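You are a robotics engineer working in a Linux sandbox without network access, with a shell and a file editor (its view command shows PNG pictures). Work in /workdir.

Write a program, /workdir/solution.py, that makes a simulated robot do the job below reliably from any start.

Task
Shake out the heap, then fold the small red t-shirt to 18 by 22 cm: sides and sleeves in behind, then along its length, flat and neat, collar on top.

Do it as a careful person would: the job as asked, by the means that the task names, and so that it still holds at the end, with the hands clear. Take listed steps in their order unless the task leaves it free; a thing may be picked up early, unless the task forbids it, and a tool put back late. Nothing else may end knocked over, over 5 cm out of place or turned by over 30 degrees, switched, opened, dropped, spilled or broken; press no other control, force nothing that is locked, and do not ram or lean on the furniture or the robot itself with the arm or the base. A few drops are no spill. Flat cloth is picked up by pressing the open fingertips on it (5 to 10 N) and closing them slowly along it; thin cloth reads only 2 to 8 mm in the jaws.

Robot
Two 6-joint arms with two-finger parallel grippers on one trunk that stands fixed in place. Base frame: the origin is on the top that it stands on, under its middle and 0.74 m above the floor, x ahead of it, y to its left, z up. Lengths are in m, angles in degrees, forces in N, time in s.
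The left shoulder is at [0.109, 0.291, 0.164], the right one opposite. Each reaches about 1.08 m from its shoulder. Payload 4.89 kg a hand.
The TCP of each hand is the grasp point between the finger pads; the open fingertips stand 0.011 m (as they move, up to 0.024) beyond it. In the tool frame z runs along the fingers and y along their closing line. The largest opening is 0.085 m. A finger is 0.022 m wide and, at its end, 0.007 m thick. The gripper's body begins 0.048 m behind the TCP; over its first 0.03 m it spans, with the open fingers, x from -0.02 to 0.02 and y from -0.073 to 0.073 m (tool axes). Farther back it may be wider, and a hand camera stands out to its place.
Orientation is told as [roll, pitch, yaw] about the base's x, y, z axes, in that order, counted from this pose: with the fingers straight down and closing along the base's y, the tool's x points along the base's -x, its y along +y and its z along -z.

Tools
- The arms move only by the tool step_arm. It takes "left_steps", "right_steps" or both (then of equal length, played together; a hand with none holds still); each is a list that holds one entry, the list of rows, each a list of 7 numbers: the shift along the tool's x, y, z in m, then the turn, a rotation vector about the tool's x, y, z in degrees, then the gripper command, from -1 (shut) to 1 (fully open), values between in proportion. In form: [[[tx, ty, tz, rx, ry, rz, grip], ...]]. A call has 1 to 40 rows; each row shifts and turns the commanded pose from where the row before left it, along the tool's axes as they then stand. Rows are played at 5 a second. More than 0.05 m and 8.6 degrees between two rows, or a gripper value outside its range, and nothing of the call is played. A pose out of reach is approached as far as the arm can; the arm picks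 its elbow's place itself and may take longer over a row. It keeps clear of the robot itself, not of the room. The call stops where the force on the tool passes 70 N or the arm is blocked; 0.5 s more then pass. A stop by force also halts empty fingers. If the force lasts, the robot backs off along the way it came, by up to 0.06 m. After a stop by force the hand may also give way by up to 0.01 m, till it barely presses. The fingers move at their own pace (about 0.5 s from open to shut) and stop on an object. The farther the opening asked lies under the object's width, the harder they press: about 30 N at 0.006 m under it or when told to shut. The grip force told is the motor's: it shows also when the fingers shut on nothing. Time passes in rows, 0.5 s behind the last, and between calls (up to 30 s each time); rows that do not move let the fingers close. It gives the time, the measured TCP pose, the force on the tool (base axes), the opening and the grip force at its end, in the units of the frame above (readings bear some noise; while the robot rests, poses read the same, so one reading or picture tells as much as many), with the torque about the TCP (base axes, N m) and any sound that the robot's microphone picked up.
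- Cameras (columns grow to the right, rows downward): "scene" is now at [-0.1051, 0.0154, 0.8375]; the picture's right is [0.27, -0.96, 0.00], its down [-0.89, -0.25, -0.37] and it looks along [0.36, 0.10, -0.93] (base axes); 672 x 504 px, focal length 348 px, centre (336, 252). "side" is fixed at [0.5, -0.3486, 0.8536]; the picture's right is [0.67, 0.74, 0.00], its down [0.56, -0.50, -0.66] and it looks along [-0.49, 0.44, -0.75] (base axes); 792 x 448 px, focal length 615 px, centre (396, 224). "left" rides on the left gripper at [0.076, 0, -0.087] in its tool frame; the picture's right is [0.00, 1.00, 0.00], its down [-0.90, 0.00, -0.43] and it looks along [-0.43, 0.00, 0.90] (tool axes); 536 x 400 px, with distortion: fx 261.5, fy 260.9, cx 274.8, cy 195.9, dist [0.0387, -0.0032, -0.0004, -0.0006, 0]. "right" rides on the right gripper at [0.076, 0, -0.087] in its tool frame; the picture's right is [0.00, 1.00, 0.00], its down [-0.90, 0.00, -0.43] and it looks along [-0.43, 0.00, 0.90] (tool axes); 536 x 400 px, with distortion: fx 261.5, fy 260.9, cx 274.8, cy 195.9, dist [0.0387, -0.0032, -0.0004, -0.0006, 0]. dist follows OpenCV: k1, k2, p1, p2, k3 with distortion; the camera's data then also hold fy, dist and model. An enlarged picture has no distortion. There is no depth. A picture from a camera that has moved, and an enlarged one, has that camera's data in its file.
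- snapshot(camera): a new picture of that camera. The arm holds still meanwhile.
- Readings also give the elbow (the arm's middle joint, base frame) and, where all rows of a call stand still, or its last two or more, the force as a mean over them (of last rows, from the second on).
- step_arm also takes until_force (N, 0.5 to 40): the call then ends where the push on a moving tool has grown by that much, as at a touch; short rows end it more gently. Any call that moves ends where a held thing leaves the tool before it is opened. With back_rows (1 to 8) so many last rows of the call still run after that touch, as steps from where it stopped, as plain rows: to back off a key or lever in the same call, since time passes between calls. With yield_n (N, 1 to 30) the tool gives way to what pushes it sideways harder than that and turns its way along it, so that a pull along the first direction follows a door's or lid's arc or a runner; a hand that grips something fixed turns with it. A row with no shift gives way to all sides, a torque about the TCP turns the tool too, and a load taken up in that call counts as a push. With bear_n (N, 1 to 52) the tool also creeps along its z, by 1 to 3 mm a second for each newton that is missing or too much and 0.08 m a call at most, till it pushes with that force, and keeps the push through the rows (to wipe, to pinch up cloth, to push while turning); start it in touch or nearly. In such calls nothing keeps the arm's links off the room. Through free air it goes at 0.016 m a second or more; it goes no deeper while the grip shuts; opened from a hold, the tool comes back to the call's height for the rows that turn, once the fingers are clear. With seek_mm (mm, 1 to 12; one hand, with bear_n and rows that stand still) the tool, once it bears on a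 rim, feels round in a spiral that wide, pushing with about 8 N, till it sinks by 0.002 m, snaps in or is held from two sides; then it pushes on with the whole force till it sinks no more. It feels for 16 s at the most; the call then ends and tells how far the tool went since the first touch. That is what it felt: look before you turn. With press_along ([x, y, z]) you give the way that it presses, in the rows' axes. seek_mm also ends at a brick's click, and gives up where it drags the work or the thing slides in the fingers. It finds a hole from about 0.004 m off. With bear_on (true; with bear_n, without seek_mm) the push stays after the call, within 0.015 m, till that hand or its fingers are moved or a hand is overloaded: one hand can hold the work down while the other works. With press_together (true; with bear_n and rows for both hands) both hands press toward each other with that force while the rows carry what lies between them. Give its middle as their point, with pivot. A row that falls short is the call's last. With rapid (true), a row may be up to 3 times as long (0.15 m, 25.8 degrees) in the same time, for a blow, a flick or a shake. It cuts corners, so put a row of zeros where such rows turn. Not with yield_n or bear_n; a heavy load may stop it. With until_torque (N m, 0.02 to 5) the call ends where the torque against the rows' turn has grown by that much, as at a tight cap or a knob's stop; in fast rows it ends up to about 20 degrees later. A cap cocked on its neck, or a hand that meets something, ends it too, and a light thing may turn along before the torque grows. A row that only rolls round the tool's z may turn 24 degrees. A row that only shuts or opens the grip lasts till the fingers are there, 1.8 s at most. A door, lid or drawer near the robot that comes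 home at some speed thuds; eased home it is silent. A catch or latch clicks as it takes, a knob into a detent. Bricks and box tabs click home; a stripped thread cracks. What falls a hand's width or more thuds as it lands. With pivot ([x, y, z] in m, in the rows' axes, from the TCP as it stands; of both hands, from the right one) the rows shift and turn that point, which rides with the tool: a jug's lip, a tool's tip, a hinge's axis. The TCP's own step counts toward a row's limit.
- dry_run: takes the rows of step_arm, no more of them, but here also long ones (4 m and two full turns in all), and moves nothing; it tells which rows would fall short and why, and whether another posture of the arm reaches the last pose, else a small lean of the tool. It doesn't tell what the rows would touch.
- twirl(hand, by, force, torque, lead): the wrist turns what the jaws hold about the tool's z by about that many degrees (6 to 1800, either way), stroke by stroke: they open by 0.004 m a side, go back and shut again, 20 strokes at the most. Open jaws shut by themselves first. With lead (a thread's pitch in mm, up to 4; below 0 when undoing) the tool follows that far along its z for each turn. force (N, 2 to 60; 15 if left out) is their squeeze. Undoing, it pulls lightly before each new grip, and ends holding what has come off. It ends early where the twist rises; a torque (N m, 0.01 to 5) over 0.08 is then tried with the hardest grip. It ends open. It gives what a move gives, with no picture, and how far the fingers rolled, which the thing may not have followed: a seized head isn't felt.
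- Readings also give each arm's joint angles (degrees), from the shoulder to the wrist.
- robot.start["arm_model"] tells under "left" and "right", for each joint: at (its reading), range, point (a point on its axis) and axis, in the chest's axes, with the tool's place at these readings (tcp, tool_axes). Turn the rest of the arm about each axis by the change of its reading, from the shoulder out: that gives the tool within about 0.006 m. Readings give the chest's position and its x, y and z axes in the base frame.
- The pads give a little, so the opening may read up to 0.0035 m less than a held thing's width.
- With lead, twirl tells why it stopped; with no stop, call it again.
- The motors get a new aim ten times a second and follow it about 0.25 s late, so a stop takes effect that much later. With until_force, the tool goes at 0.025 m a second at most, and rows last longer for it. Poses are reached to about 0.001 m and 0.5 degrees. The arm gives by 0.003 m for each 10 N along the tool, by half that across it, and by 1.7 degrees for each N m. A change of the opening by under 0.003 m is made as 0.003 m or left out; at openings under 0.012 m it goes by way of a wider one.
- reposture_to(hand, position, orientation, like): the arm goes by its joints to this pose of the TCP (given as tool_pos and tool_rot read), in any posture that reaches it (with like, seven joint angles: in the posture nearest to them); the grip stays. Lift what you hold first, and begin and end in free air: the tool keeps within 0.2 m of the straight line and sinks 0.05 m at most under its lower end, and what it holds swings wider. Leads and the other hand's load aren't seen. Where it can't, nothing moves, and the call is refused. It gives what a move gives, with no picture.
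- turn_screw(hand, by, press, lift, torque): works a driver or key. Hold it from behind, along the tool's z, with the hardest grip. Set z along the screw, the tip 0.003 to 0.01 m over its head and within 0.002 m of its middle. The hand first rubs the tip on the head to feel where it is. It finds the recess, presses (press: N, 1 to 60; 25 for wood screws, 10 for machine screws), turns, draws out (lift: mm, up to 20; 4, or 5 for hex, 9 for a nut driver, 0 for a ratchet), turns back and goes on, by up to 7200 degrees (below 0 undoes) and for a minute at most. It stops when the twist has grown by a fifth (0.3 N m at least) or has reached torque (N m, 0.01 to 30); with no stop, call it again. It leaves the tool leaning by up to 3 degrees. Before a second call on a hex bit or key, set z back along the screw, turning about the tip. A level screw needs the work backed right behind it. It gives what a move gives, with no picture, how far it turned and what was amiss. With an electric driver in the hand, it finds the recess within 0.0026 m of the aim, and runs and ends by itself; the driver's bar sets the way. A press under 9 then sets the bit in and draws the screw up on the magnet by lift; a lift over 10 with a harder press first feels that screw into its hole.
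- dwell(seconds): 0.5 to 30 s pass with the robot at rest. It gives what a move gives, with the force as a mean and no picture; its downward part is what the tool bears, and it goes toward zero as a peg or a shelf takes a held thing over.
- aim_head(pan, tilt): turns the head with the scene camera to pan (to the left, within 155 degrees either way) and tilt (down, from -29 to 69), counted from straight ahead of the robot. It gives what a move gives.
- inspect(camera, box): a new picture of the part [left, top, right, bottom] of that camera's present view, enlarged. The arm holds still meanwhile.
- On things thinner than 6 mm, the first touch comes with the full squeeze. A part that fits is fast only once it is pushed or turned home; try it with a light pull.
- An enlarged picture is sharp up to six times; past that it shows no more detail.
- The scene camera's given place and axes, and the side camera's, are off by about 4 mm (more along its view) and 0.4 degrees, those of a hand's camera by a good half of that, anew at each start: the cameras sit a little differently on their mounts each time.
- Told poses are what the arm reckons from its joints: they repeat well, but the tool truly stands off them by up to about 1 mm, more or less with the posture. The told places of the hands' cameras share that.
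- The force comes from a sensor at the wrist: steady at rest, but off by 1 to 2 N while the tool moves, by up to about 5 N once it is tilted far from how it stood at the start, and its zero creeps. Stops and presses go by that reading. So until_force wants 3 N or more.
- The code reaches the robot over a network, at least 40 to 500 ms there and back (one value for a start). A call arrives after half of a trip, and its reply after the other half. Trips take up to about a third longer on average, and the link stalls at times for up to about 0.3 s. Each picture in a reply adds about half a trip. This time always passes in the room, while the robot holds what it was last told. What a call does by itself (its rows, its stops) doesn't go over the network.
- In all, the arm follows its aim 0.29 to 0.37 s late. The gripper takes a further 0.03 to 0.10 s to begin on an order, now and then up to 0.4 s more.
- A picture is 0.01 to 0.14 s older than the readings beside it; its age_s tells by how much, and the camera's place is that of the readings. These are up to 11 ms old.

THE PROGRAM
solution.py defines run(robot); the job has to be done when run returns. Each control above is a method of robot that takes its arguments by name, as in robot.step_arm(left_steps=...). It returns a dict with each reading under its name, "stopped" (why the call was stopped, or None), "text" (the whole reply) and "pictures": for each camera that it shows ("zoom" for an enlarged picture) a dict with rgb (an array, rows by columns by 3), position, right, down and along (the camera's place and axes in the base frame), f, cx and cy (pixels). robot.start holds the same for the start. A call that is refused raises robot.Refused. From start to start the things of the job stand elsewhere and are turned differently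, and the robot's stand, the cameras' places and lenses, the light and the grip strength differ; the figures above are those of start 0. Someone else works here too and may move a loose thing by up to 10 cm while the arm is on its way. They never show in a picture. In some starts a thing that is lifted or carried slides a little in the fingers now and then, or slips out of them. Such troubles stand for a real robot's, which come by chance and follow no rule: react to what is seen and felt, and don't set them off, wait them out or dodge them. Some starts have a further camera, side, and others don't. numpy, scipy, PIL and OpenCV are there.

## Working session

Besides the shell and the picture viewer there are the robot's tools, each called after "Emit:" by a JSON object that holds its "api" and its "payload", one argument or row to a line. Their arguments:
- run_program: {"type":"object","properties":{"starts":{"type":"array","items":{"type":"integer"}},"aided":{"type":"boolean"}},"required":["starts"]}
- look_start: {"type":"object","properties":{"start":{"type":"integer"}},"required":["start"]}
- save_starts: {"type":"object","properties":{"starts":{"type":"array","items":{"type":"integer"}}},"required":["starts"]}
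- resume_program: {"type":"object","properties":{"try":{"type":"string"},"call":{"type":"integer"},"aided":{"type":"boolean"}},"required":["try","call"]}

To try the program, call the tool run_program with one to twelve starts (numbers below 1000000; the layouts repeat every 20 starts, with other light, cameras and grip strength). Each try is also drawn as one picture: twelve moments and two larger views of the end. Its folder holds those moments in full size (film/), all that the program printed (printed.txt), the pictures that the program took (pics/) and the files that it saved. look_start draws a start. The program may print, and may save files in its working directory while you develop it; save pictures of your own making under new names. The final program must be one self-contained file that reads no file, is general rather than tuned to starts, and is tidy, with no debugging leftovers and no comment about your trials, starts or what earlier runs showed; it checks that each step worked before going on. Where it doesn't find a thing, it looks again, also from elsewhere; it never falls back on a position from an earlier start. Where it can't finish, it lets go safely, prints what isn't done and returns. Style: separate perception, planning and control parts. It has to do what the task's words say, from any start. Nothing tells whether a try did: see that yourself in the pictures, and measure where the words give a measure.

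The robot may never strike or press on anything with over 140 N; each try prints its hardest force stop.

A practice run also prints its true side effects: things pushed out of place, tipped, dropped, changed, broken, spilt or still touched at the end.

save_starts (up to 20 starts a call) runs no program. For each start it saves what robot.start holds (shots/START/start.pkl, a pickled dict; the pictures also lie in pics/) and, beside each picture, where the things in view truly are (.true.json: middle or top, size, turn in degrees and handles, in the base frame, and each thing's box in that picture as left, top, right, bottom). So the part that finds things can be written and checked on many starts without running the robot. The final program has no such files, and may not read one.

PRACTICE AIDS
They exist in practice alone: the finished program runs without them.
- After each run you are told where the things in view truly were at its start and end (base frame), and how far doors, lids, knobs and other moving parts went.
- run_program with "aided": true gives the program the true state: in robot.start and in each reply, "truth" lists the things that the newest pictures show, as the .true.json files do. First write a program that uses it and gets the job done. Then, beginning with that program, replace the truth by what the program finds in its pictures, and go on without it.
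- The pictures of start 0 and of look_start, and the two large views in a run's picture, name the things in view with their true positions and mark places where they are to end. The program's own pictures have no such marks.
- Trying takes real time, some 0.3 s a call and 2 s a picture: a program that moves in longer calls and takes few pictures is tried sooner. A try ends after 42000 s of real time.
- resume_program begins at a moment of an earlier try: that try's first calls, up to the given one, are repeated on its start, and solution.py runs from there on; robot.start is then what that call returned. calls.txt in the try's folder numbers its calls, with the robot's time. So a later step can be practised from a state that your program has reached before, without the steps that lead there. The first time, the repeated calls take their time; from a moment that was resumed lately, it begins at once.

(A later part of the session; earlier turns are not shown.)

```bash
cd /workdir; cat src/p1.py
```

```text
# --------------------------------------------------------------------------
# Perception
# --------------------------------------------------------------------------

def project(picture, points):
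    """Pixel columns and rows of base-frame points; far outside if not ahead of the camera."""
    ray = np.asarray(points, float) - picture["position"]
    depth = ray @ picture["along"]
    ahead = depth > 0.02
    depth = np.where(ahead, depth, 1.0)
    x, y = ray @ picture["right"] / depth, ray @ picture["down"] / depth
    if "dist" in picture:
        k1, k2, p1, p2, k3 = picture["dist"]
        r2 = np.minimum(x * x + y * y, 2.5)
        scale = 1 + r2 * (k1 + r2 * (k2 + r2 * k3))
        x, y = (x * scale + 2 * p1 * x * y + p2 * (r2 + 2 * x * x),
                y * scale + 2 * p2 * x * y + p1 * (r2 + 2 * y * y))
    pixels = np.stack([picture["cx"] + picture["f"] * x,
                       picture["cy"] + picture.get("fy", picture["f"]) * y], -1)
    return np.where(ahead[..., None], pixels, -1e4)


def is_red(rgb):
    r, g, b = np.moveaxis(cv2.GaussianBlur(rgb, (0, 0), 0.8).astype(np.float32), -1, 0)
    return (r > 35) & (g < 0.56 * r) & (g - b < 0.27 * (r - b))


def disc(radius):
    return cv2.getStructuringElement(cv2.MORPH_ELLIPSE, (2 * radius + 1, 2 * radius + 1))


def largest_part(mask):
    count, labels, stats, _ = cv2.connectedComponentsWithStats(mask.astype(np.uint8))
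    if count < 2:
        return np.zeros(mask.shape, bool)
    return labels == 1 + np.argmax(stats[1:, cv2.CC_STAT_AREA])


class Grid:
    """Square cells on a plane, by default the table top; rows run along its first axis."""

    def __init__(self, low, high, cell, origin=(0, 0, 0.004), axes=((1, 0, 0), (0, 1, 0))):
        self.low, self.cell = np.array(low, float), cell
        first, second = (np.arange(a, b, cell) for a, b in zip(low, high))
        self.places = np.stack(np.meshgrid(first, second, indexing="ij"), -1)
        self.points = np.asarray(origin, float) + self.places @ np.asarray(axes, float)

    def draw(self, picture, image=None):
        """The picture (or an image of the same size) as it falls on the plane."""
        pixels = project(picture, self.points).astype(np.float32) - 0.5
        image = picture["rgb"] if image is None else image
        return cv2.remap(np.ascontiguousarray(image), pixels, None, cv2.INTER_LINEAR)

    def seen(self, picture, hidden=None):
        free = np.ones(picture["rgb"].shape[:2], bool) if hidden is None else ~hidden
        return self.draw(picture, free.astype(np.uint8) * 255) > 250

    def sample(self, image, places):
        index = np.moveaxis((np.asarray(places) - self.low) / self.cell, -1, 0)
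        return map_coordinates(image, index, order=1, mode="nearest")


def robot_shadow(picture, capsules):
    """Mask of the picture's pixels that the robot itself covers."""
    mask = np.zeros(picture["rgb"].shape[:2], np.uint8)
    for start, end, radius in capsules:
        centres = np.linspace(start, end, 24)
        depths = (centres - picture["position"]) @ picture["along"]
        for pixel, depth in zip(project(picture, centres), depths):
            if depth > 0.1:
                size = picture["f"] * (1.25 * radius + 0.008) / depth
                cv2.circle(mask, (int(pixel[0]), int(pixel[1])), int(size), 1, -1)
    return mask.astype(bool)


class Room:
    """The table's far and right edges, where walls are taken to stand, and the things on it."""

    THING_HEIGHT = 0.10

    def __init__(self, picture, capsules):
        self.grid = grid = Grid((-0.3, -0.8), (1.0, 0.8), 0.004, origin=(0, 0, 0))
        rgb = grid.draw(picture)
        seen = grid.seen(picture, robot_shadow(picture, capsules))
        x, y = np.moveaxis(grid.places, -1, 0)
        red = is_red(rgb)
        colour = cv2.GaussianBlur(rgb.astype(np.float32), (0, 0), 1.0)
        light = colour.sum(-1) + 1
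        warmth = (colour[..., 0] - colour[..., 2]) / light
        bare = seen & ~red & (np.abs(x - 0.3) < 0.2) & (np.abs(y) < 0.25)
        wood = seen & (warmth > 0.68 * np.median(warmth[bare])) & (light > 100)
        wood = largest_part(cv2.morphologyEx(wood.astype(np.uint8), cv2.MORPH_OPEN, disc(2)))
        if wood.sum() * grid.cell ** 2 < 0.15:
            raise Setback("the table is not in view")
        ahead, beside = wood & (np.abs(y - 0.1) < 0.3), wood & (x < 0.05)
        self.far = np.percentile(np.where(ahead, x, -1).max(0)[ahead.any(0)], 75)
        self.right = min(np.percentile(np.where(beside, y, 1).min(1)[beside.any(1)], 15), -0.51)
        near_cloth = cv2.dilate(red.astype(np.uint8), disc(8)).astype(bool)
        dark = (light < 0.66 * np.median(light[bare])) & seen & ~near_cloth
        dark &= (x > 0.22) & (x < self.far - 0.012) & (y > self.right + 0.012) & (y < 0.42)
        dark = cv2.morphologyEx(dark.astype(np.uint8), cv2.MORPH_OPEN, disc(2))
        self.things = cv2.morphologyEx(dark, cv2.MORPH_CLOSE, disc(7))
        self.distance = grid.cell * (cv2.distanceTransform(1 - self.things, cv2.DIST_L2, 5).clip(0, 200)
                                     - cv2.distanceTransform(self.things, cv2.DIST_L2, 5))

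    def thing_gap(self, points):
        """Distance from base-frame points to the nearest thing on the table."""
        aside = self.grid.sample(self.distance, points[..., :2])
        return np.maximum(aside, points[..., 2] - self.THING_HEIGHT)


class Frame:
    """Places on the table told as (along, to the left) from an origin."""

    def __init__(self, origin, along):
        self.origin, self.along, self.left = origin, along, across(along)

    def place(self, along, left):
        return self.origin + along * self.along + left * self.left

    def measure(self, places):
        return (places - self.origin) @ self.along, (places - self.origin) @ self.left


def evenly_spaced(line, step):
    walked = np.r_[0, np.cumsum(np.linalg.norm(np.diff(line, axis=0), axis=1))]
    return np.stack([np.interp(np.arange(0, walked[-1], step), walked, column) for column in line.T], -1)


Corner = namedtuple("Corner", "place outward")


class Outline:
    """The cloth's outline on a plane: a ring of evenly spaced points, the cloth on its left."""

    STEP = 0.002

    def __init__(self, grid, mask):
        mask = cv2.morphologyEx(mask.astype(np.uint8), cv2.MORPH_CLOSE, disc(2))
        mask = largest_part(cv2.morphologyEx(mask, cv2.MORPH_OPEN, disc(1)))
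        if mask.sum() * grid.cell ** 2 < 0.004:
            raise Setback("the shirt is not in view")
        contours, _ = cv2.findContours(mask.astype(np.uint8), cv2.RETR_EXTERNAL, cv2.CHAIN_APPROX_NONE)
        self.grid = grid
        self.mask = cv2.drawContours(np.zeros(mask.shape, np.uint8), contours, 0, 1, -1).astype(bool)
        self.inside = grid.places[self.mask]
        self.area = len(self.inside) * grid.cell ** 2
        self.centre = self.inside.mean(0)
        ring = gaussian_filter1d(grid.low + grid.cell * contours[0][:, 0, ::-1], 1.5, axis=0, mode="wrap")
        if np.sum(ring[:, 0] * np.roll(ring[:, 1], -1) - ring[:, 1] * np.roll(ring[:, 0], -1)) < 0:
            ring = ring[::-1]
        self.ring = evenly_spaced(np.vstack([ring, ring[:1]]), self.STEP)

    def corners(self, reach=0.022, least_turn=math.radians(40)):
        """The places where the outline turns outward sharply, and at least its four sharpest bends."""
        span = int(reach / self.STEP)
        before = unit(self.ring - np.roll(self.ring, span, 0))
        after = unit(np.roll(self.ring, -span, 0) - self.ring)
        turn = np.arctan2(before[:, 0] * after[:, 1] - before[:, 1] * after[:, 0], (before * after).sum(1))
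        peak = np.max([np.roll(turn, k) for k in range(-span, span + 1)], 0)
        least_turn = min(least_turn, np.sort(turn[turn == peak])[-4:][0])
        return [Corner(self.ring[i], unit(before[i] - after[i]))
                for i in np.flatnonzero((turn == peak) & (turn >= least_turn))]

    def edge(self, frame, way, at):
        """How far the cloth reaches from a frame's origin in one way, on the line through a place."""
        on_line = np.abs((self.ring - at) @ across(way)) < 0.006
        if not on_line.any():
            raise Setback("the shirt's edge is not where it should be")
        reach = (self.ring[on_line] - frame.origin) @ way
        return reach[reach > reach.max() - 0.012].mean()

    def match(self, shape, along):
        """The frame, turned about this way, in which a shape best follows the ring, and the misfit left."""
        model = evenly_spaced(np.array(shape), self.STEP) @ [1, 1j]
        ring, tree = self.ring @ [1, 1j], cKDTree(self.ring)
        pieces = ring[(np.arange(0, len(ring), 2)[:, None] + np.arange(len(model))) % len(ring)]
        for narrowed in (40, 40, 10, 10) + (1,) * 12:
            turns = np.exp(1j * np.angle(pieces @ (model - model.mean()).conj()))
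            origins = pieces.mean(1) - turns * model.mean()
            placed = origins[:, None] + turns[:, None] * model
            misfits = np.sqrt(np.mean(np.abs(placed - pieces) ** 2, 1))
            misfits += np.abs(turns - complex(*along)) > 0.8
            best = np.argsort(misfits)[:narrowed]
            pieces = ring[tree.query(np.stack([placed[best].real, placed[best].imag], -1))[1]]
        origin, turn = origins[best[0]], turns[best[0]]
        return Frame(np.array([origin.real, origin.imag]), np.array([turn.real, turn.imag])), misfits[best[0]]


def red_outline(picture, grid):
    return Outline(grid, grid.draw(picture, is_red(picture["rgb"]).astype(np.uint8) * 255) > 127)


def shirt_on_table(picture, room):
    outline = red_outline(picture, Grid((-0.1, room.right), (room.far + 0.02, 0.55), 0.0015))
    pixels = project(picture, np.column_stack([outline.ring, np.zeros(len(outline.ring))]))
    if (pixels < 4).any() or (pixels > np.array(picture["rgb"].shape[1::-1]) - 4).any():
        raise Setback("the shirt is only partly in view")
    return outline


def hanging_length(picture, state):
    """How far the cloth hangs down between the hands."""
    height = state[:, 2].mean()
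    grid = Grid((-0.35, 0.0), (0.35, height + 0.02), 0.0015, origin=np.r_[state[:, :2].mean(0), 0],
                axes=(np.r_[unit(state[0, :2] - state[1, :2]), 0], UP))
    return height - red_outline(picture, grid).ring[:, 1].min()


def front_seam(picture, neck):
    """How clearly the deep, dark seam of the front's collar shows below a neck."""
    grid = Grid((-0.11, -0.09), (0.0, 0.09), 0.001, origin=np.r_[neck.origin, 0.004],
                axes=(np.r_[neck.along, 0], np.r_[neck.left, 0]))
    light = np.log(grid.draw(picture)[..., 0].astype(np.float32) + 1)
    dark = (cv2.GaussianBlur(light, (0, 0), 4) - cv2.GaussianBlur(light, (0, 0), 1)).clip(-0.05, 0.05)
    across_neck = np.linspace(-0.8, 0.8, 50)
    arcs = [np.column_stack([-0.008 - depth * (1 - across_neck ** 2) ** 0.75 + skew * across_neck,
                             middle + half * across_neck])
            for depth, half, middle, skew in itertools.product(
                np.arange(0.044, 0.072, 0.002), (0.057, 0.06, 0.063, 0.066),
                np.arange(-0.009, 0.01, 0.003), (-0.004, 0, 0.004))]
    return grid.sample(dark, np.array(arcs)).mean(1).max()


def sleeve_end(outline, body, side):
    """The outer end of the sleeve on one side (1: left, -1: right) of a body frame."""
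    along, left = body.measure(outline.ring)
    tip = outline.ring[np.argmax(np.where(along > 0.2, side * left + 0.3 * along, -1))]
    around = outline.inside[np.linalg.norm(outline.inside - tip, axis=1) < 0.035]
    return Corner(tip, unit(tip - around.mean(0)))


class Shirt:
    """What an outline and its picture tell of an unfolded shirt; body runs from the hem's middle to the neck."""

    HEM_SHAPE = [(0.18, 0.154), (0, 0.154), (0, -0.154), (0.18, -0.154)]

    def __init__(self, outline, picture, likely_along):
        fits = [outline.match(self.HEM_SHAPE, way)
                for way in (likely_along, across(likely_along), -across(likely_along), -likely_along)]
        self.hem, misfit = fits[0] if fits[0][1] < 0.012 else min(fits, key=lambda fit: fit[1])
        self.hem_is_spread = misfit < 0.012
        along, left = self.hem.measure(outline.ring)
        ends = [outline.ring[np.argmax(np.where(np.abs(side * left - 0.06) < 0.04, along, -1))] for side in (1, -1)]
        neck = Frame(np.mean(ends, 0), across(unit(ends[1] - ends[0])))
        self.body = Frame(self.hem.origin, unit(neck.origin - self.hem.origin))
        length = np.linalg.norm(neck.origin - self.hem.origin)
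        self.is_open = (self.hem_is_spread and length > 0.37 and neck.along @ self.body.along > 0.95
                        and 0.08 < np.linalg.norm(ends[1] - ends[0]) < 0.14)
        self.is_face_down = self.is_open and front_seam(picture, neck) < 0.025
        sleeves = [side * self.body.measure(sleeve_end(outline, self.body, side).place)[1] for side in (1, -1)]
        self.is_smooth = self.is_open and length > 0.405 and min(sleeves) > 0.2


def packet_size(outline, body):
    """Width and length of the folded shirt, and the share of that rectangle which it fills."""
    _, sides, angle = cv2.minAreaRect(outline.ring.astype(np.float32))
    lengthwise = abs(math.cos(math.radians(angle) - heading(body.along))) > math.sqrt(0.5)
    width, length = sides[::-1] if lengthwise else sides
    return width, length, outline.area / (width * length)


def cloth_shift(outline, pictures, places):
    """How far the cloth around some places lies from an outline in close pictures, and how well it fits there."""
    half, search, cell = 0.045, 0.03, 0.001
    score, weight = 0.0, 1.0
    for picture, place in zip(pictures, places):
        close = Grid(place - half, place + half - cell / 2, cell)
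        wide = Grid(place - half - search, place + half + search - cell / 2, cell)
        seen = close.seen(picture, picture["rgb"].max(-1) < 45)
        red = close.draw(picture, is_red(picture["rgb"]).astype(np.uint8) * 255) > 127
        expected = outline.grid.sample(outline.mask.astype(np.float32), wide.places)
        score = score + cv2.matchTemplate(2 * expected - 1, ((2 * red - 1) * seen).astype(np.float32), cv2.TM_CCORR)
        weight += seen.sum()
    shifts = search - cell * np.stack(np.indices(score.shape), -1)
    score = score / weight - 20 * (shifts ** 2).sum(-1)
    best = np.unravel_index(score.argmax(), score.shape)
    return shifts[best], score[best]
```

```bash
cd /workdir; cat src/p2a.py; cat dev/stage.py dev/pinches.py dev/sizes.py dev/sheet.py; ls runs | tail -30
```

```text
# --------------------------------------------------------------------------
# Planning: the arms' shape and clear paths
# --------------------------------------------------------------------------

SHOULDERS = np.array([[0.06, 0.42, 0.164], [0.06, -0.42, 0.164]])
UPPER_ARM, FOREARM, WRIST_OFFSET, WRIST_LINK, HAND_LENGTH = 0.425, 0.392, 0.134, 0.1, 0.242
FINGERTIP = 0.0247
TOOL_DOWN = np.diag([-1.0, 1.0, -1.0])
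LINKS = ("base", "shoulder", "upper arm", "elbow", "forearm", "wrist 1", "wrist 2",
         "hand", "camera", "jaws", "fingers")
RADII = np.array([0.06, 0.06, 0.05, 0.058, 0.04, 0.04, 0.04, 0.04, 0.022, 0.025, 0.013])
BERTHS = np.array([0.02, 0.02, 0.022, 0.05, 0.02, 0.024, 0.017, 0.012, 0.004, 0.004, 0.004])
ELBOW_BULGE = 0.07
MAST = (np.array([[0.0, 0.0, 0.0], [0.0, 0.0, 0.08], [0.0, 0.0, 0.08]]),
        np.array([[0.0, 0.0, 0.06], [0.06, 0.0, 0.08], [-0.13, 0.0, 0.85]]),
        np.array([0.055, 0.032, 0.035]))


def tool_axes(states):
    """Rotation matrices of the tool for hand states of any leading shape."""
    turns = Rotation.from_euler("xyz", states.reshape(-1, 6)[:, 3:]).as_matrix()
    return (turns @ TOOL_DOWN).reshape(states.shape[:-1] + (3, 3))


def arm_shapes(states):
    """Link capsules (starts, ends) and joint slack for states shaped (..., 2, 6), elbows up."""
    side = np.array([1.0, -1.0])
    axes = tool_axes(states)
    x, y, z = axes[..., 0], axes[..., 1], axes[..., 2]
    tcp = states[..., :3] - FINGERTIP * z
    wrist = tcp - HAND_LENGTH * z
    away = wrist - SHOULDERS
    radius = np.hypot(away[..., 0], away[..., 1])
    swing = (np.arctan2(away[..., 1], away[..., 0])
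             + side * np.arcsin(np.minimum(WRIST_OFFSET / radius, 0.99)))
    forward = np.stack([np.cos(swing), np.sin(swing), np.zeros_like(swing)], -1)
    rightward = np.cross(forward, UP)
    inward = side[:, None] * rightward
    link = np.cross(rightward, z)
    bend = np.linalg.norm(link, axis=-1)
    link = unit(link)
    knuckle = wrist - WRIST_LINK * link
    out, rise = ((knuckle - SHOULDERS) * forward).sum(-1), knuckle[..., 2] - SHOULDERS[:, 2]
    reach = np.hypot(out, rise)
    cosine = (UPPER_ARM ** 2 + reach ** 2 - FOREARM ** 2) / (2 * UPPER_ARM * reach)
    lift = (np.arctan2(out, rise) - np.arccos(np.clip(cosine, -1, 1)))[..., None]
    elbow = SHOULDERS + UPPER_ARM * (np.sin(lift) * forward + np.cos(lift) * UP)
    fore = knuckle - 0.127 * inward
    roll = states[..., 5] - swing
    roll = roll + wrap(np.arctan2(-(y * link).sum(-1), -(x * link).sum(-1)) - roll)
    shoulder = np.broadcast_to(SHOULDERS, elbow.shape)
    ends = [(shoulder - 0.16 * UP, shoulder + 0.02 * UP),
            (shoulder + 0.038 * inward, shoulder + 0.158 * inward),
            (shoulder + 0.138 * inward, elbow + 0.138 * inward),
            (elbow + 0.007 * inward, elbow + 0.147 * inward),
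            (elbow + 0.007 * inward, fore),
            (fore - 0.02 * inward, fore + 0.12 * inward),
            (knuckle - 0.01 * link, knuckle + 0.11 * link),
            (wrist - 0.02 * z, tcp - 0.09 * z),
            (tcp + 0.03 * x - 0.11 * z, tcp + 0.076 * x - 0.095 * z),
            (tcp - 0.04 * y - 0.06 * z, tcp + 0.04 * y - 0.06 * z),
            (tcp - 0.06 * z, tcp + 0.01 * z)]
    slack = np.stack([radius - 0.2, reach - 0.15, 0.785 - reach, 0.2 * (bend - 0.5),
                      0.1 * (2.85 - np.abs(roll))], -1)
    return np.stack([a for a, _ in ends], -2), np.stack([b for _, b in ends], -2), slack


def robot_capsules(states):
    starts, ends, _ = arm_shapes(states)
    return [capsule for arm in (0, 1) for capsule in zip(starts[arm], ends[arm], RADII)]


def capsule_gaps(first, second):
    """Gaps between each capsule of one set (starts, ends, radii) and each of another."""
    p, q = first[0][..., :, None, :], second[0][..., None, :, :]
    d, e = first[1][..., :, None, :] - p, second[1][..., None, :, :] - q
    r = p - q
    dd, ee, de, dr, er = (np.einsum("...i,...i", u, v) for u, v in ((d, d), (e, e), (d, e), (d, r), (e, r)))
    s = np.clip((de * er - dr * ee) / np.maximum(dd * ee - de * de, 1e-12), 0, 1)
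    t = np.clip((de * s + er) / ee, 0, 1)
    s = np.clip((de * t - dr) / dd, 0, 1)
    between = r + d * s[..., None] - e * t[..., None]
    return np.sqrt(np.einsum("...i,...i", between, between)) - first[2][:, None] - second[2]


def clearances(states, room):
    """For states shaped (n, 2, 6), every spare distance (n, m); all are positive in a safe pose."""
    starts, ends, slack = arm_shapes(states)

    def links(first, last=None, arm=slice(None)):
        part = slice(LINKS.index(first), last and LINKS.index(last) + 1)
        return starts[:, arm, part], ends[:, arm, part], RADII[part]

    tips = np.stack([starts, ends], -1)[:, :, 1:]
    bulge = np.where(np.array(LINKS) == "elbow", ELBOW_BULGE, RADII + 0.008)[1:, None]
    low_starts, low_ends, low_radii = links("wrist 1")
    low, low_radii = np.stack([low_starts, low_ends], 2), low_radii + [0.025, 0.025, 0, 0, 0, 0]
    parts = [slack,
             capsule_gaps(links("base", "upper arm"), links("wrist 1")).min(-2) - 0.058,
             capsule_gaps(links("upper arm"), MAST).min(-1) - 0.025,
             (capsule_gaps(links("shoulder", arm=0), links("shoulder", arm=1)) - BERTHS[1:]).min(-1) - BERTHS[1:],
             room.far - 0.008 - tips[..., 0, :] - bulge,
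             tips[..., 1, :] - bulge - room.right - 0.004,
             room.thing_gap(low) - low_radii - 0.004,
             low[..., :-1, 2] - low_radii[:-1] - 0.012]
    return np.concatenate([part.reshape(len(states), -1) for part in parts], 1)


def relax(path, give, room):
    """Bend a path smoothly, each figure by about its give (0: fixed), till the arms are clear."""
    count = len(path)
    give = np.broadcast_to(give, path.shape).reshape(count, 12)
    loose = np.flatnonzero(give.ravel() > 0)
    scale = give.max(0)
    columns = np.flatnonzero(scale > 0)
    steps = np.diff(np.eye(count), axis=0)
    smooth = np.kron(12 * steps.T @ steps, np.diag(1 / np.where(scale > 0, scale, 1) ** 2))
    spring = smooth[np.ix_(loose, loose)] + np.diag(1 / give.ravel()[loose] ** 2)
    nudges = 1e-3 * np.eye(12)[columns].reshape(-1, 1, 2, 6)
    # A tight pose that the arms are in already only has to be left.
    given = np.minimum(clearances(path[:1], room) - 0.004, 0) * (not give[0].any())
    wanted = 0.004 + given * np.clip(1.2 - np.arange(count) / 5, 0, 1)[:, None]
    change = np.zeros(path.size)
    for pull_back in [0.15] * 8 + [0.0] * 14:
        bent = path + change.reshape(path.shape)
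        now = clearances(bent, room)
        if (now - wanted).min() > -0.004:
            return bent
        rows, kinds = np.nonzero(now - wanted < 0.012)
        tight, place = np.unique(rows, return_inverse=True)
        nudged = clearances((bent[tight] + nudges).reshape(-1, 2, 6), room).reshape(len(columns), len(tight), -1)
        slopes = np.zeros((len(rows), path.size))
        np.put_along_axis(slopes, 12 * rows[:, None] + columns, (nudged - now[tight])[:, place, kinds].T / 1e-3, 1)
        slopes, spare = slopes[:, loose] / 0.001, (now - wanted)[rows, kinds] / 0.001
        step = np.zeros(len(loose))
        for _ in range(4):
            bears = spare + slopes @ step < 0.05
            step = np.linalg.solve(slopes[bears].T @ slopes[bears] + spring,
                                   -slopes[bears].T @ spare[bears] - pull_back * spring @ change[loose])
        change[loose] += step / max(1.0, 2 * np.abs(step / give.ravel()[loose]).max())
    raise Setback("no clear path for the arms")


def join(waypoints, step, turn=0.12):
    """A path through waypoints whose rows shift and turn no more than asked."""
    path = [waypoints[0]]
    for start, end in zip(waypoints, waypoints[1:]):
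        change = end - start
        angles = Rotation.from_matrix(tool_axes(start).transpose(0, 2, 1) @ tool_axes(end)).magnitude()
        angles = np.maximum(angles, np.abs(change[:, 5]))
        rows = max((np.linalg.norm(change[:, :3], axis=1) + FINGERTIP * angles).max() / step, angles.max() / turn, 1)
        path.extend(np.linspace(start, end, math.ceil(rows - 1e-6) + 1)[1:])
import sys,glob,re; sys.path.insert(0,'/workdir/dev')
from util import *
# stage.py run starts pattern idx cols res box : top views of the looks whose log line matches the pattern
run,starts,pat,idx,cols=sys.argv[1:6]; res=float(sys.argv[6]); box=eval(sys.argv[7]); ims=[]
for s in starts.split(','):
    d=f'/workdir/runs/{run}_start{s}'; fs=sorted(glob.glob(d+'/pics/*zoom.png')); n=-1; hits=[]
    for l in open(d+'/log.txt'):
        if re.match(r'#\d+ inspect',l): n+=1
        if re.match(pat,l): hits.append(n)
    for i in (range(len(hits)) if idx=='all' else map(int,idx.split(','))):
        if not -len(hits)<=i<len(hits): ims.append(np.zeros((10,10,3),np.uint8)); continue
        f=fs[hits[i]]; im=top(load(f[:-4]),*box,res,0.004)
        g=im.astype(float); m=((g[...,1]<0.56*g[...,2])&(g[...,1]-g[...,0]<0.27*(g[...,2]-g[...,0]))&(g[...,2]>35))
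        im=np.clip(im*(180/np.median(g[...,2][m])),0,255).astype(np.uint8)
        for x in np.arange(0.1,0.65,0.05):
            for y in np.arange(-0.25,0.4,0.05): cv2.circle(im,(int((box[3]-y)/res),int((box[1]-x)/res)),1,(255,255,255),-1)
        cv2.putText(im,f'{s}:{f.split("/")[-1][:3]}',(5,20),0,0.6,(0,255,0),2); ims.append(im)
h,w=max(i.shape[0] for i in ims),max(i.shape[1] for i in ims)
cv2.imwrite('/workdir/dev/v.jpg',grid(ims,int(cols),(w,h)),[1,90])
import sys,glob,re,ast; sys.path.insert(0,'/workdir/dev')
exec(open('/workdir/dev/S.py').read())
import util
# pinches.py run starts idx cols : hand-camera top views with the fingers' landing spots and the width read
ims=[]
for s in sys.argv[2].split(','):
    d=f'/workdir/runs/{sys.argv[1]}_start{s}'; L=open(d+'/log.txt').read().split('\n'); F={h:sorted(glob.glob(d+f'/pics/*{h}.png'))[1:] for h in HANDS}; n=-1; hits=[]
    for k,l in enumerate(L):
        if "snapshot  {'camera': 'left'}" in l: n+=1
        if "'bear_n'" in l and l.startswith('#'):
            g=lambda t:(ast.literal_eval(re.findall(r'\[.*?\]',t)[0]),ast.literal_eval(re.findall(r'\[.*?\]',t)[1]),float(t.split(' w ')[1].split()[0]))
            j=max(j for j in range(k) if L[j].startswith('      l '))
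            hits.append((n,[g(L[j+a]) for a in (0,1)],[g(L[k+1+a])[2] for a in (0,1)]))
    for i in (range(len(hits)) if sys.argv[3]=='all' else map(int,sys.argv[3].split(','))):
        n,pre,w=hits[i]
        for a,h in enumerate(HANDS):
            pos,rot,op=pre[a]; st=np.r_[pos,np.radians(rot)]; ax=tool_axes(st); tip=st[:3]+FINGERTIP*ax[:,2]; c=0.0005
            g=Grid(tip[:2]-0.05,tip[:2]+0.05-c/2,c); im=g.draw(util.load(F[h][n][:-4]))[...,::-1].copy()
            for sg in (1,-1):
                q=np.array([tip+sg*(op/2+u)*ax[:,1]+v*ax[:,0] for u,v in ((0,-.011),(0,.011),(.007,.011),(.007,-.011))])[:,:2]
                cv2.polylines(im,[((q-g.low)/c)[:,::-1].round().astype(np.int32)],True,(255,255,0),1)
            im=im[::-1,::-1].copy(); cv2.putText(im,f'{s}:{i}{h[0]} {1000*w[a]:.1f}',(3,16),0,0.55,(0,255,0) if w[a]>0.0012 else (0,255,255),2); ims.append(im)
cv2.imwrite('/workdir/dev/v.jpg',util.grid(ims,int(sys.argv[4]),(200,200)),[1,90])
import sys,glob,ast,numpy as np,cv2
for d in sorted(glob.glob(f'/workdir/runs/{sys.argv[1]}_start*'),key=lambda d:int(d.split('start')[-1])):
    L=open(d+'/log.txt').read().split('\n'); T=[ast.literal_eval(l[9:]) for l in L if l.startswith('   TRUTH')]; t=T[-1]; c=np.array(t['corners'])[:,:2]
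    e=np.linalg.norm(c-np.roll(c,1,0),axis=1); u=np.abs((c-np.roll(c,1,0))[:,0])>0.1
    print(d.split('start')[-1],'widths',e[u].round(3),'lengths',e[~u].round(3),'rect',np.sort(cv2.minAreaRect(c.astype(np.float32))[1]).round(3),'top',t['top_z'],'open',t['lies_open'],'cz',t['centre'][2],'neck z',t['neck'][2],[l[12:36] for l in L if l.startswith('packet')][-1:])
import sys,glob; sys.path.insert(0,'/workdir/dev')
from util import *
# sheet.py run starts(comma) kind indices(comma) cols w h
run,starts,kind,idx=sys.argv[1:5]; cols,w,h=map(int,sys.argv[5:8])
ims=[]
for s in starts.split(','):
    fs=sorted(glob.glob(f'/workdir/runs/{run}_start{s}/pics/*{kind}.png'))
    for i in (range(len(fs)) if idx=='all' else map(int,idx.split(','))):
        if -len(fs)<=i<len(fs):
            im=cv2.imread(fs[i])
            if len(sys.argv)>8:
                l,t,r,b=map(int,sys.argv[8].split(',')); im=im[t:b,l:r].copy()
            cv2.putText(im,f'{s}:{fs[i].split("/")[-1][:3]}',(5,25),0,im.shape[1]/700,(0,255,0),2); ims.append(im)
        else: ims.append(np.zeros((h,w,3),np.uint8))
cv2.imwrite('/workdir/dev/v.jpg',grid(ims,cols,(w,h)),[1,88])
009_start6
009_start7
009_start8
009_start9
010_start0
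010_start1
010_start10
010_start11
010_start2
010_start3
010_start4
010_start5
010_start6
010_start7
010_start8
010_start9
011_start9
012_start9
013_start0
013_start1
013_start10
013_start11
013_start2
013_start3
013_start4
013_start5
013_start6
013_start7
013_start8
013_start9
```

```bash
cd /workdir; python3 dev/pinches.py 013 0,1,2,3,4,5,6,7,8,9,10,11 -1 8; cp dev/v.jpg dev/v1.jpg; python3 dev/sizes.py 013; grep TRUTH runs/013_start0/log.txt | tail -1; grep TRUTH runs/013_start0/log.txt | head -1; tail -30 runs/013_start0/printed.txt
```

```text
0 widths [0.171 0.185] lengths [0.21  0.209] rect [0.185 0.21 ] top 0.043 open 0.28 cz 0.014 neck z 0.024 ['[0.2054, 0.2192, 0.9559]']
1 widths [0.166 0.175] lengths [0.209 0.212] rect [0.175 0.212] top 0.037 open 0.26 cz 0.014 neck z 0.021 ['[0.1918, 0.2167, 0.9331]']
2 widths [0.183 0.187] lengths [0.216 0.209] rect [0.187 0.216] top 0.047 open 0.29 cz 0.015 neck z 0.011 ['[0.2188, 0.2166, 0.9429]']
3 widths [0.17  0.177] lengths [0.21  0.214] rect [0.177 0.214] top 0.037 open 0.27 cz 0.014 neck z 0.009 ['[0.1882, 0.2199, 0.9692]']
4 widths [0.172 0.188] lengths [0.219 0.208] rect [0.188 0.219] top 0.039 open 0.29 cz 0.014 neck z 0.017 ['[0.2007, 0.2224, 0.9256]']
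5 widths [0.179 0.188] lengths [0.217 0.214] rect [0.188 0.217] top 0.044 open 0.28 cz 0.014 neck z 0.01 ['[0.2092, 0.2243, 0.9427]']
6 widths [0.175 0.188] lengths [0.214 0.213] rect [0.188 0.214] top 0.039 open 0.28 cz 0.014 neck z 0.014 ['[0.1974, 0.2207, 0.9612]']
7 widths [0.177 0.178] lengths [0.205 0.203] rect [0.178 0.208] top 0.048 open 0.27 cz 0.015 neck z 0.01 ['[0.204, 0.2122, 0.9531] ']
8 widths [0.177 0.185] lengths [0.212 0.209] rect [0.185 0.212] top 0.047 open 0.29 cz 0.015 neck z 0.028 ['[0.2082, 0.2221, 0.9311]']
9 widths [0.163 0.165] lengths [0.198 0.205] rect [0.165 0.206] top 0.037 open 0.24 cz 0.014 neck z 0.017 ['[0.1847, 0.2163, 0.9251]']
10 widths [0.172 0.186] lengths [0.221 0.221] rect [0.186 0.227] top 0.052 open 0.31 cz 0.015 neck z 0.015 ['[0.2079, 0.2351, 0.9189]']
11 widths [0.184 0.18 ] lengths [0.202 0.204] rect [0.184 0.204] top 0.042 open 0.27 cz 0.015 neck z 0.006 ['[0.1867, 0.216, 0.9656] ']
   TRUTH {'centre': [0.321, -0.072, 0.014], 'corners': [[0.234, -0.195, 0.009], [0.405, -0.192, 0.007], [0.41, 0.017, 0.008], [0.225, 0.015, 0.017]], 'top_z': 0.043, 'own_corners': [[0.329, -0.176, 0.005], [0.29, -0.19, 0.011], [0.348, -0.021, 0.019], [0.33, -0.1, 0.014]], 'lies_open': 0.28, 'neck': [0.305, -0.175, 0.024]}
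   TRUTH {'centre': [0.188, 0.07, 0.032], 'corners': [[0.236, -0.047, 0.008], [0.286, 0.026, 0.002], [0.117, 0.17, 0.004], [0.087, 0.121, 0.004]], 'top_z': 0.111, 'own_corners': [[0.109, 0.066, 0.001], [0.181, 0.075, 0.001], [0.237, -0.028, 0.001], [0.133, 0.147, 0.001]], 'lies_open': 0.2, 'neck': [0.272, 0.048, 0.005]}
```

View /workdir/dev/v1.jpg

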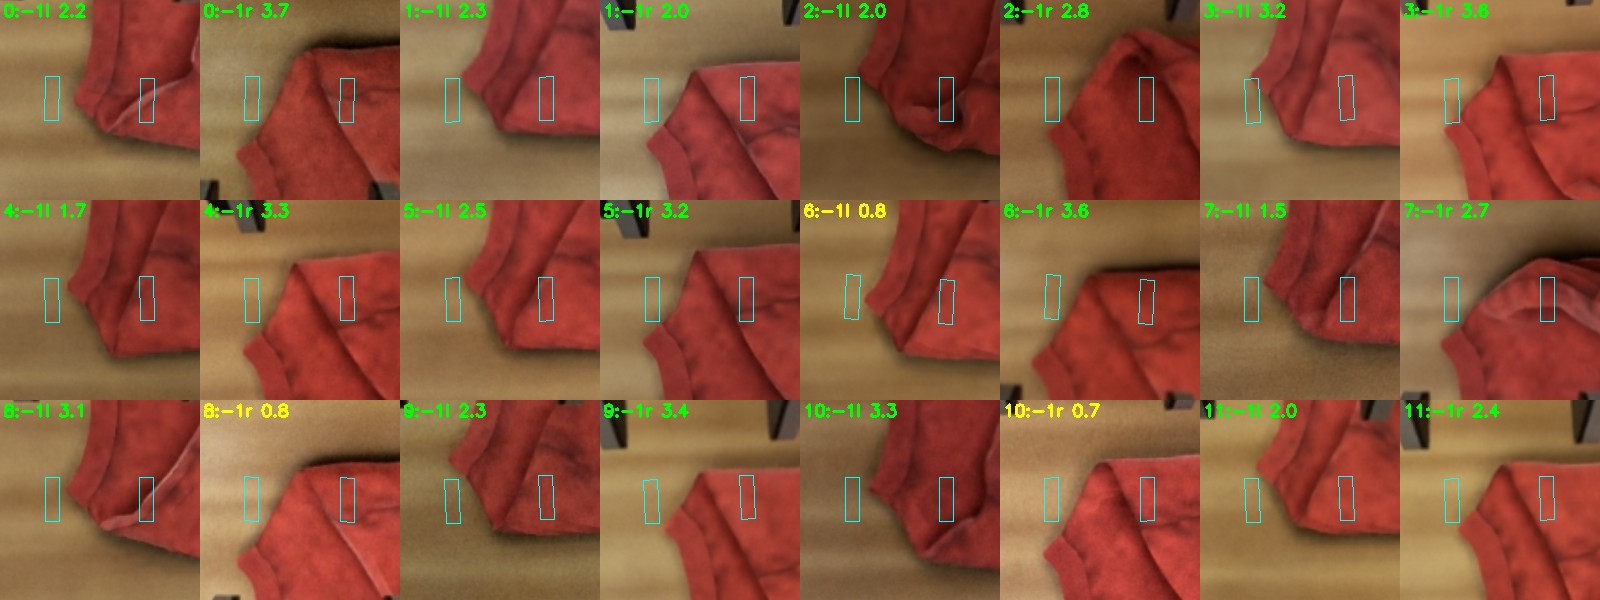

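```bash
cd /workdir; python3 dev/stage.py 013 0,1,2,3,4,5,6,7,8,9,10,11 "packet_size" 0 4 0.0009 "(0.17,0.53,-0.26,0.12)"; cat dev/util.py; ls runs/013_start0 runs/013_start0/film
```

```text
import json, cv2, numpy as np
def load(path):
    c=json.load(open(path+'.json'))
    c={k:(np.array(v) if isinstance(v,list) else v) for k,v in c.items()}
    c['rgb']=cv2.imread(path+'.png')[:,:,::-1].copy()
    return c
def project(cam,P):
    d=np.asarray(P,float)-cam['position']; z=d@cam['along']
    x=(d@cam['right'])/z; y=(d@cam['down'])/z
    if 'dist' in cam:
        k1,k2,p1,p2,k3=cam['dist']; r2=x*x+y*y; s=1+k1*r2+k2*r2*r2+k3*r2**3
        x,y=x*s+2*p1*x*y+p2*(r2+2*x*x), y*s+p1*(r2+2*y*y)+2*p2*x*y
    return np.stack([cam['cx']+cam['f']*x,cam['cy']+cam.get('fy',cam['f'])*y],-1)
def top(cam,x0,x1,y0,y1,res=0.001,z=0):
    xs=np.arange(x1,x0,-res); ys=np.arange(y1,y0,-res)
    X,Y=np.meshgrid(xs,ys,indexing='ij')
    uv=project(cam,np.stack([X,Y,np.full_like(X,z)],-1)).astype(np.float32)
    return cv2.remap(cam['rgb'][:,:,::-1].copy(),uv[...,0],uv[...,1],cv2.INTER_LINEAR)
def grid(ims,cols,size=None):
    size=size or (ims[0].shape[1],ims[0].shape[0])
    out=[]
    for i in ims:
        s=min(size[0]/i.shape[1],size[1]/i.shape[0])
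        j=cv2.resize(i,None,fx=s,fy=s,interpolation=cv2.INTER_AREA)
        k=np.zeros((size[1],size[0],3),np.uint8); k[:j.shape[0],:j.shape[1]]=j[:size[1],:size[0]]
        out.append(k)
    while len(out)%cols: out.append(np.zeros_like(out[0]))
    return np.vstack([np.hstack(out[i:i+cols]) for i in range(0,len(out),cols)])
runs/013_start0:
calls.txt
film
film.png
log.txt
pics
printed.txt
solution.py

runs/013_start0/film:
00_0s.png
01_8s.png
02_30s.png
03_44s.png
04_62s.png
05_79s.png
06_101s.png
07_114s.png
08_130s.png
09_150s.png
10_170s.png
11_180s.png
```

View /workdir/dev/v.jpg

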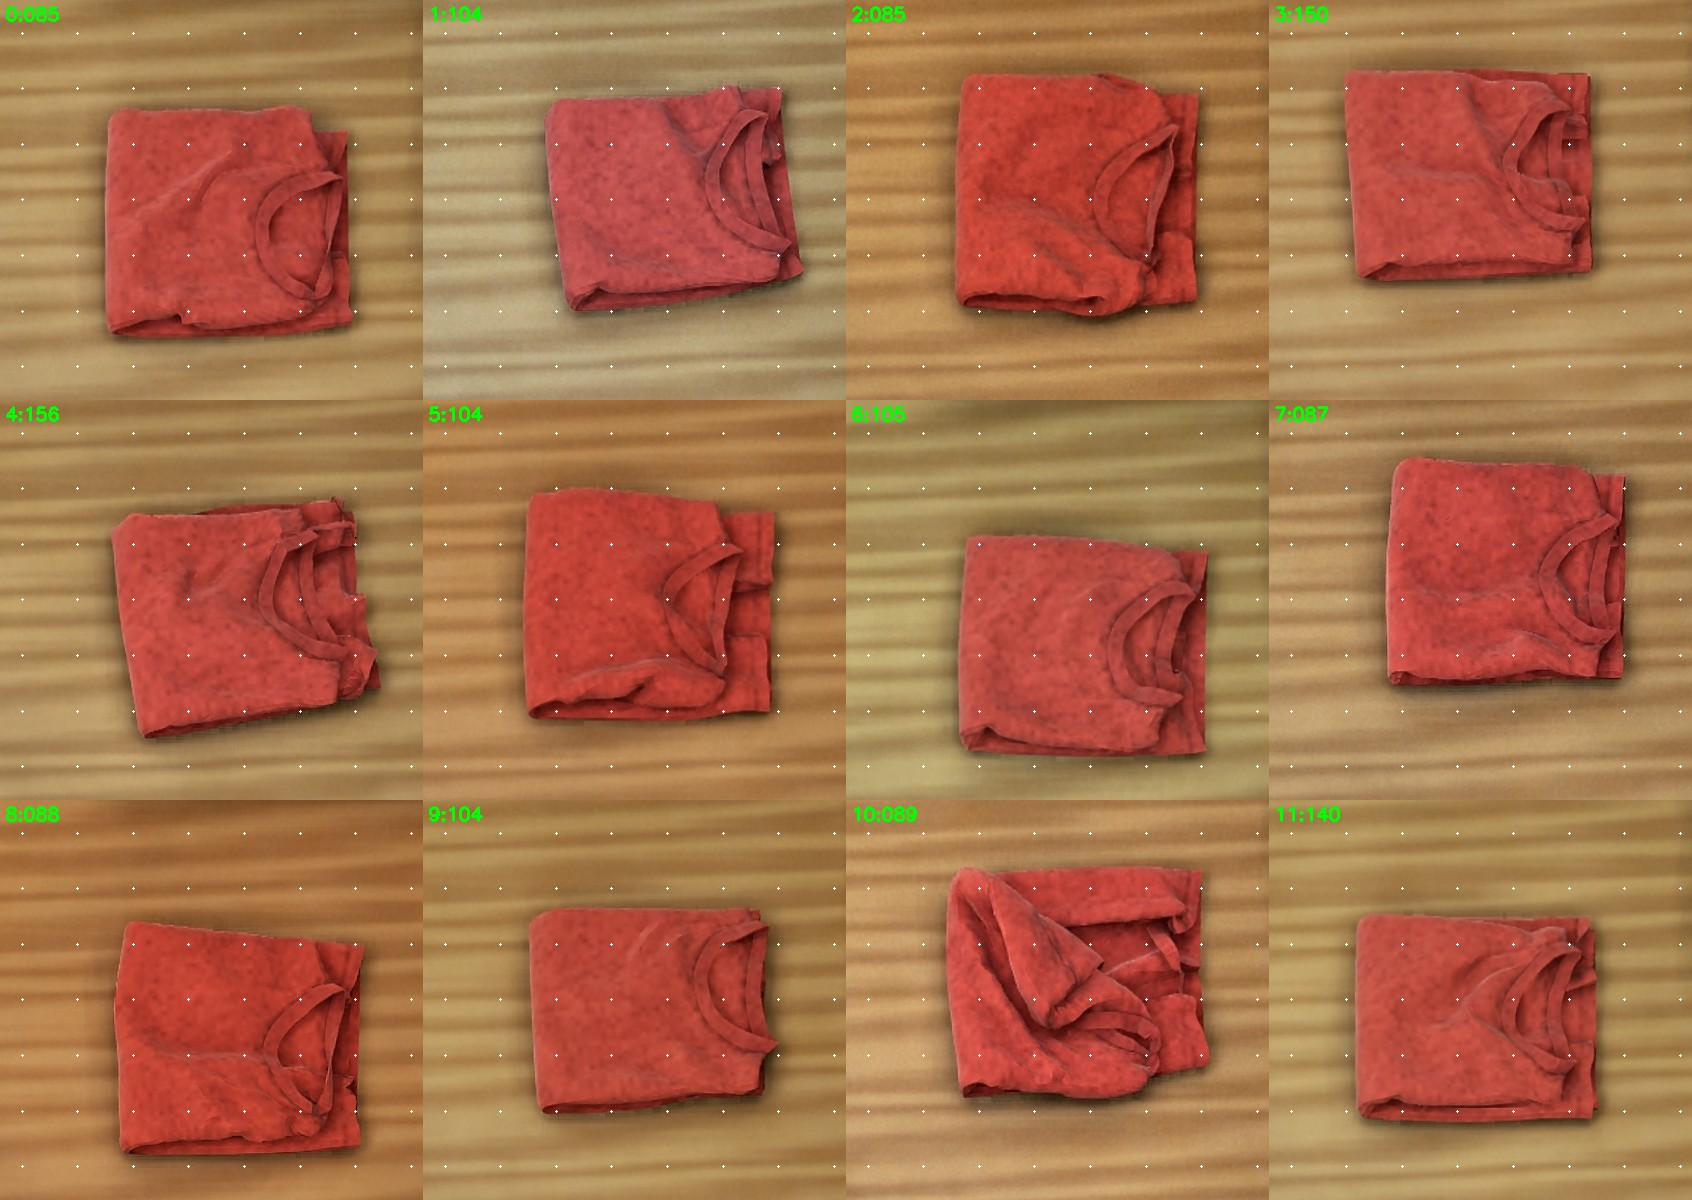

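```bash
cd /workdir; python3 dev/stage.py 013 0,1,2,3,4,5,6,7,8,9,10,11 "shirt" -1 4 0.0014 "(0.05,0.62,-0.24,0.33)"; cp dev/v.jpg dev/v1.jpg; python3 dev/stage.py 013 0,1,2,3,4,5,6,7,8,9,10,11 "look_for" 1 4 0.0013 "(0.15,0.52,-0.24,0.31)"; cp dev/v.jpg dev/v2.jpg
```

```text
(no output)
```

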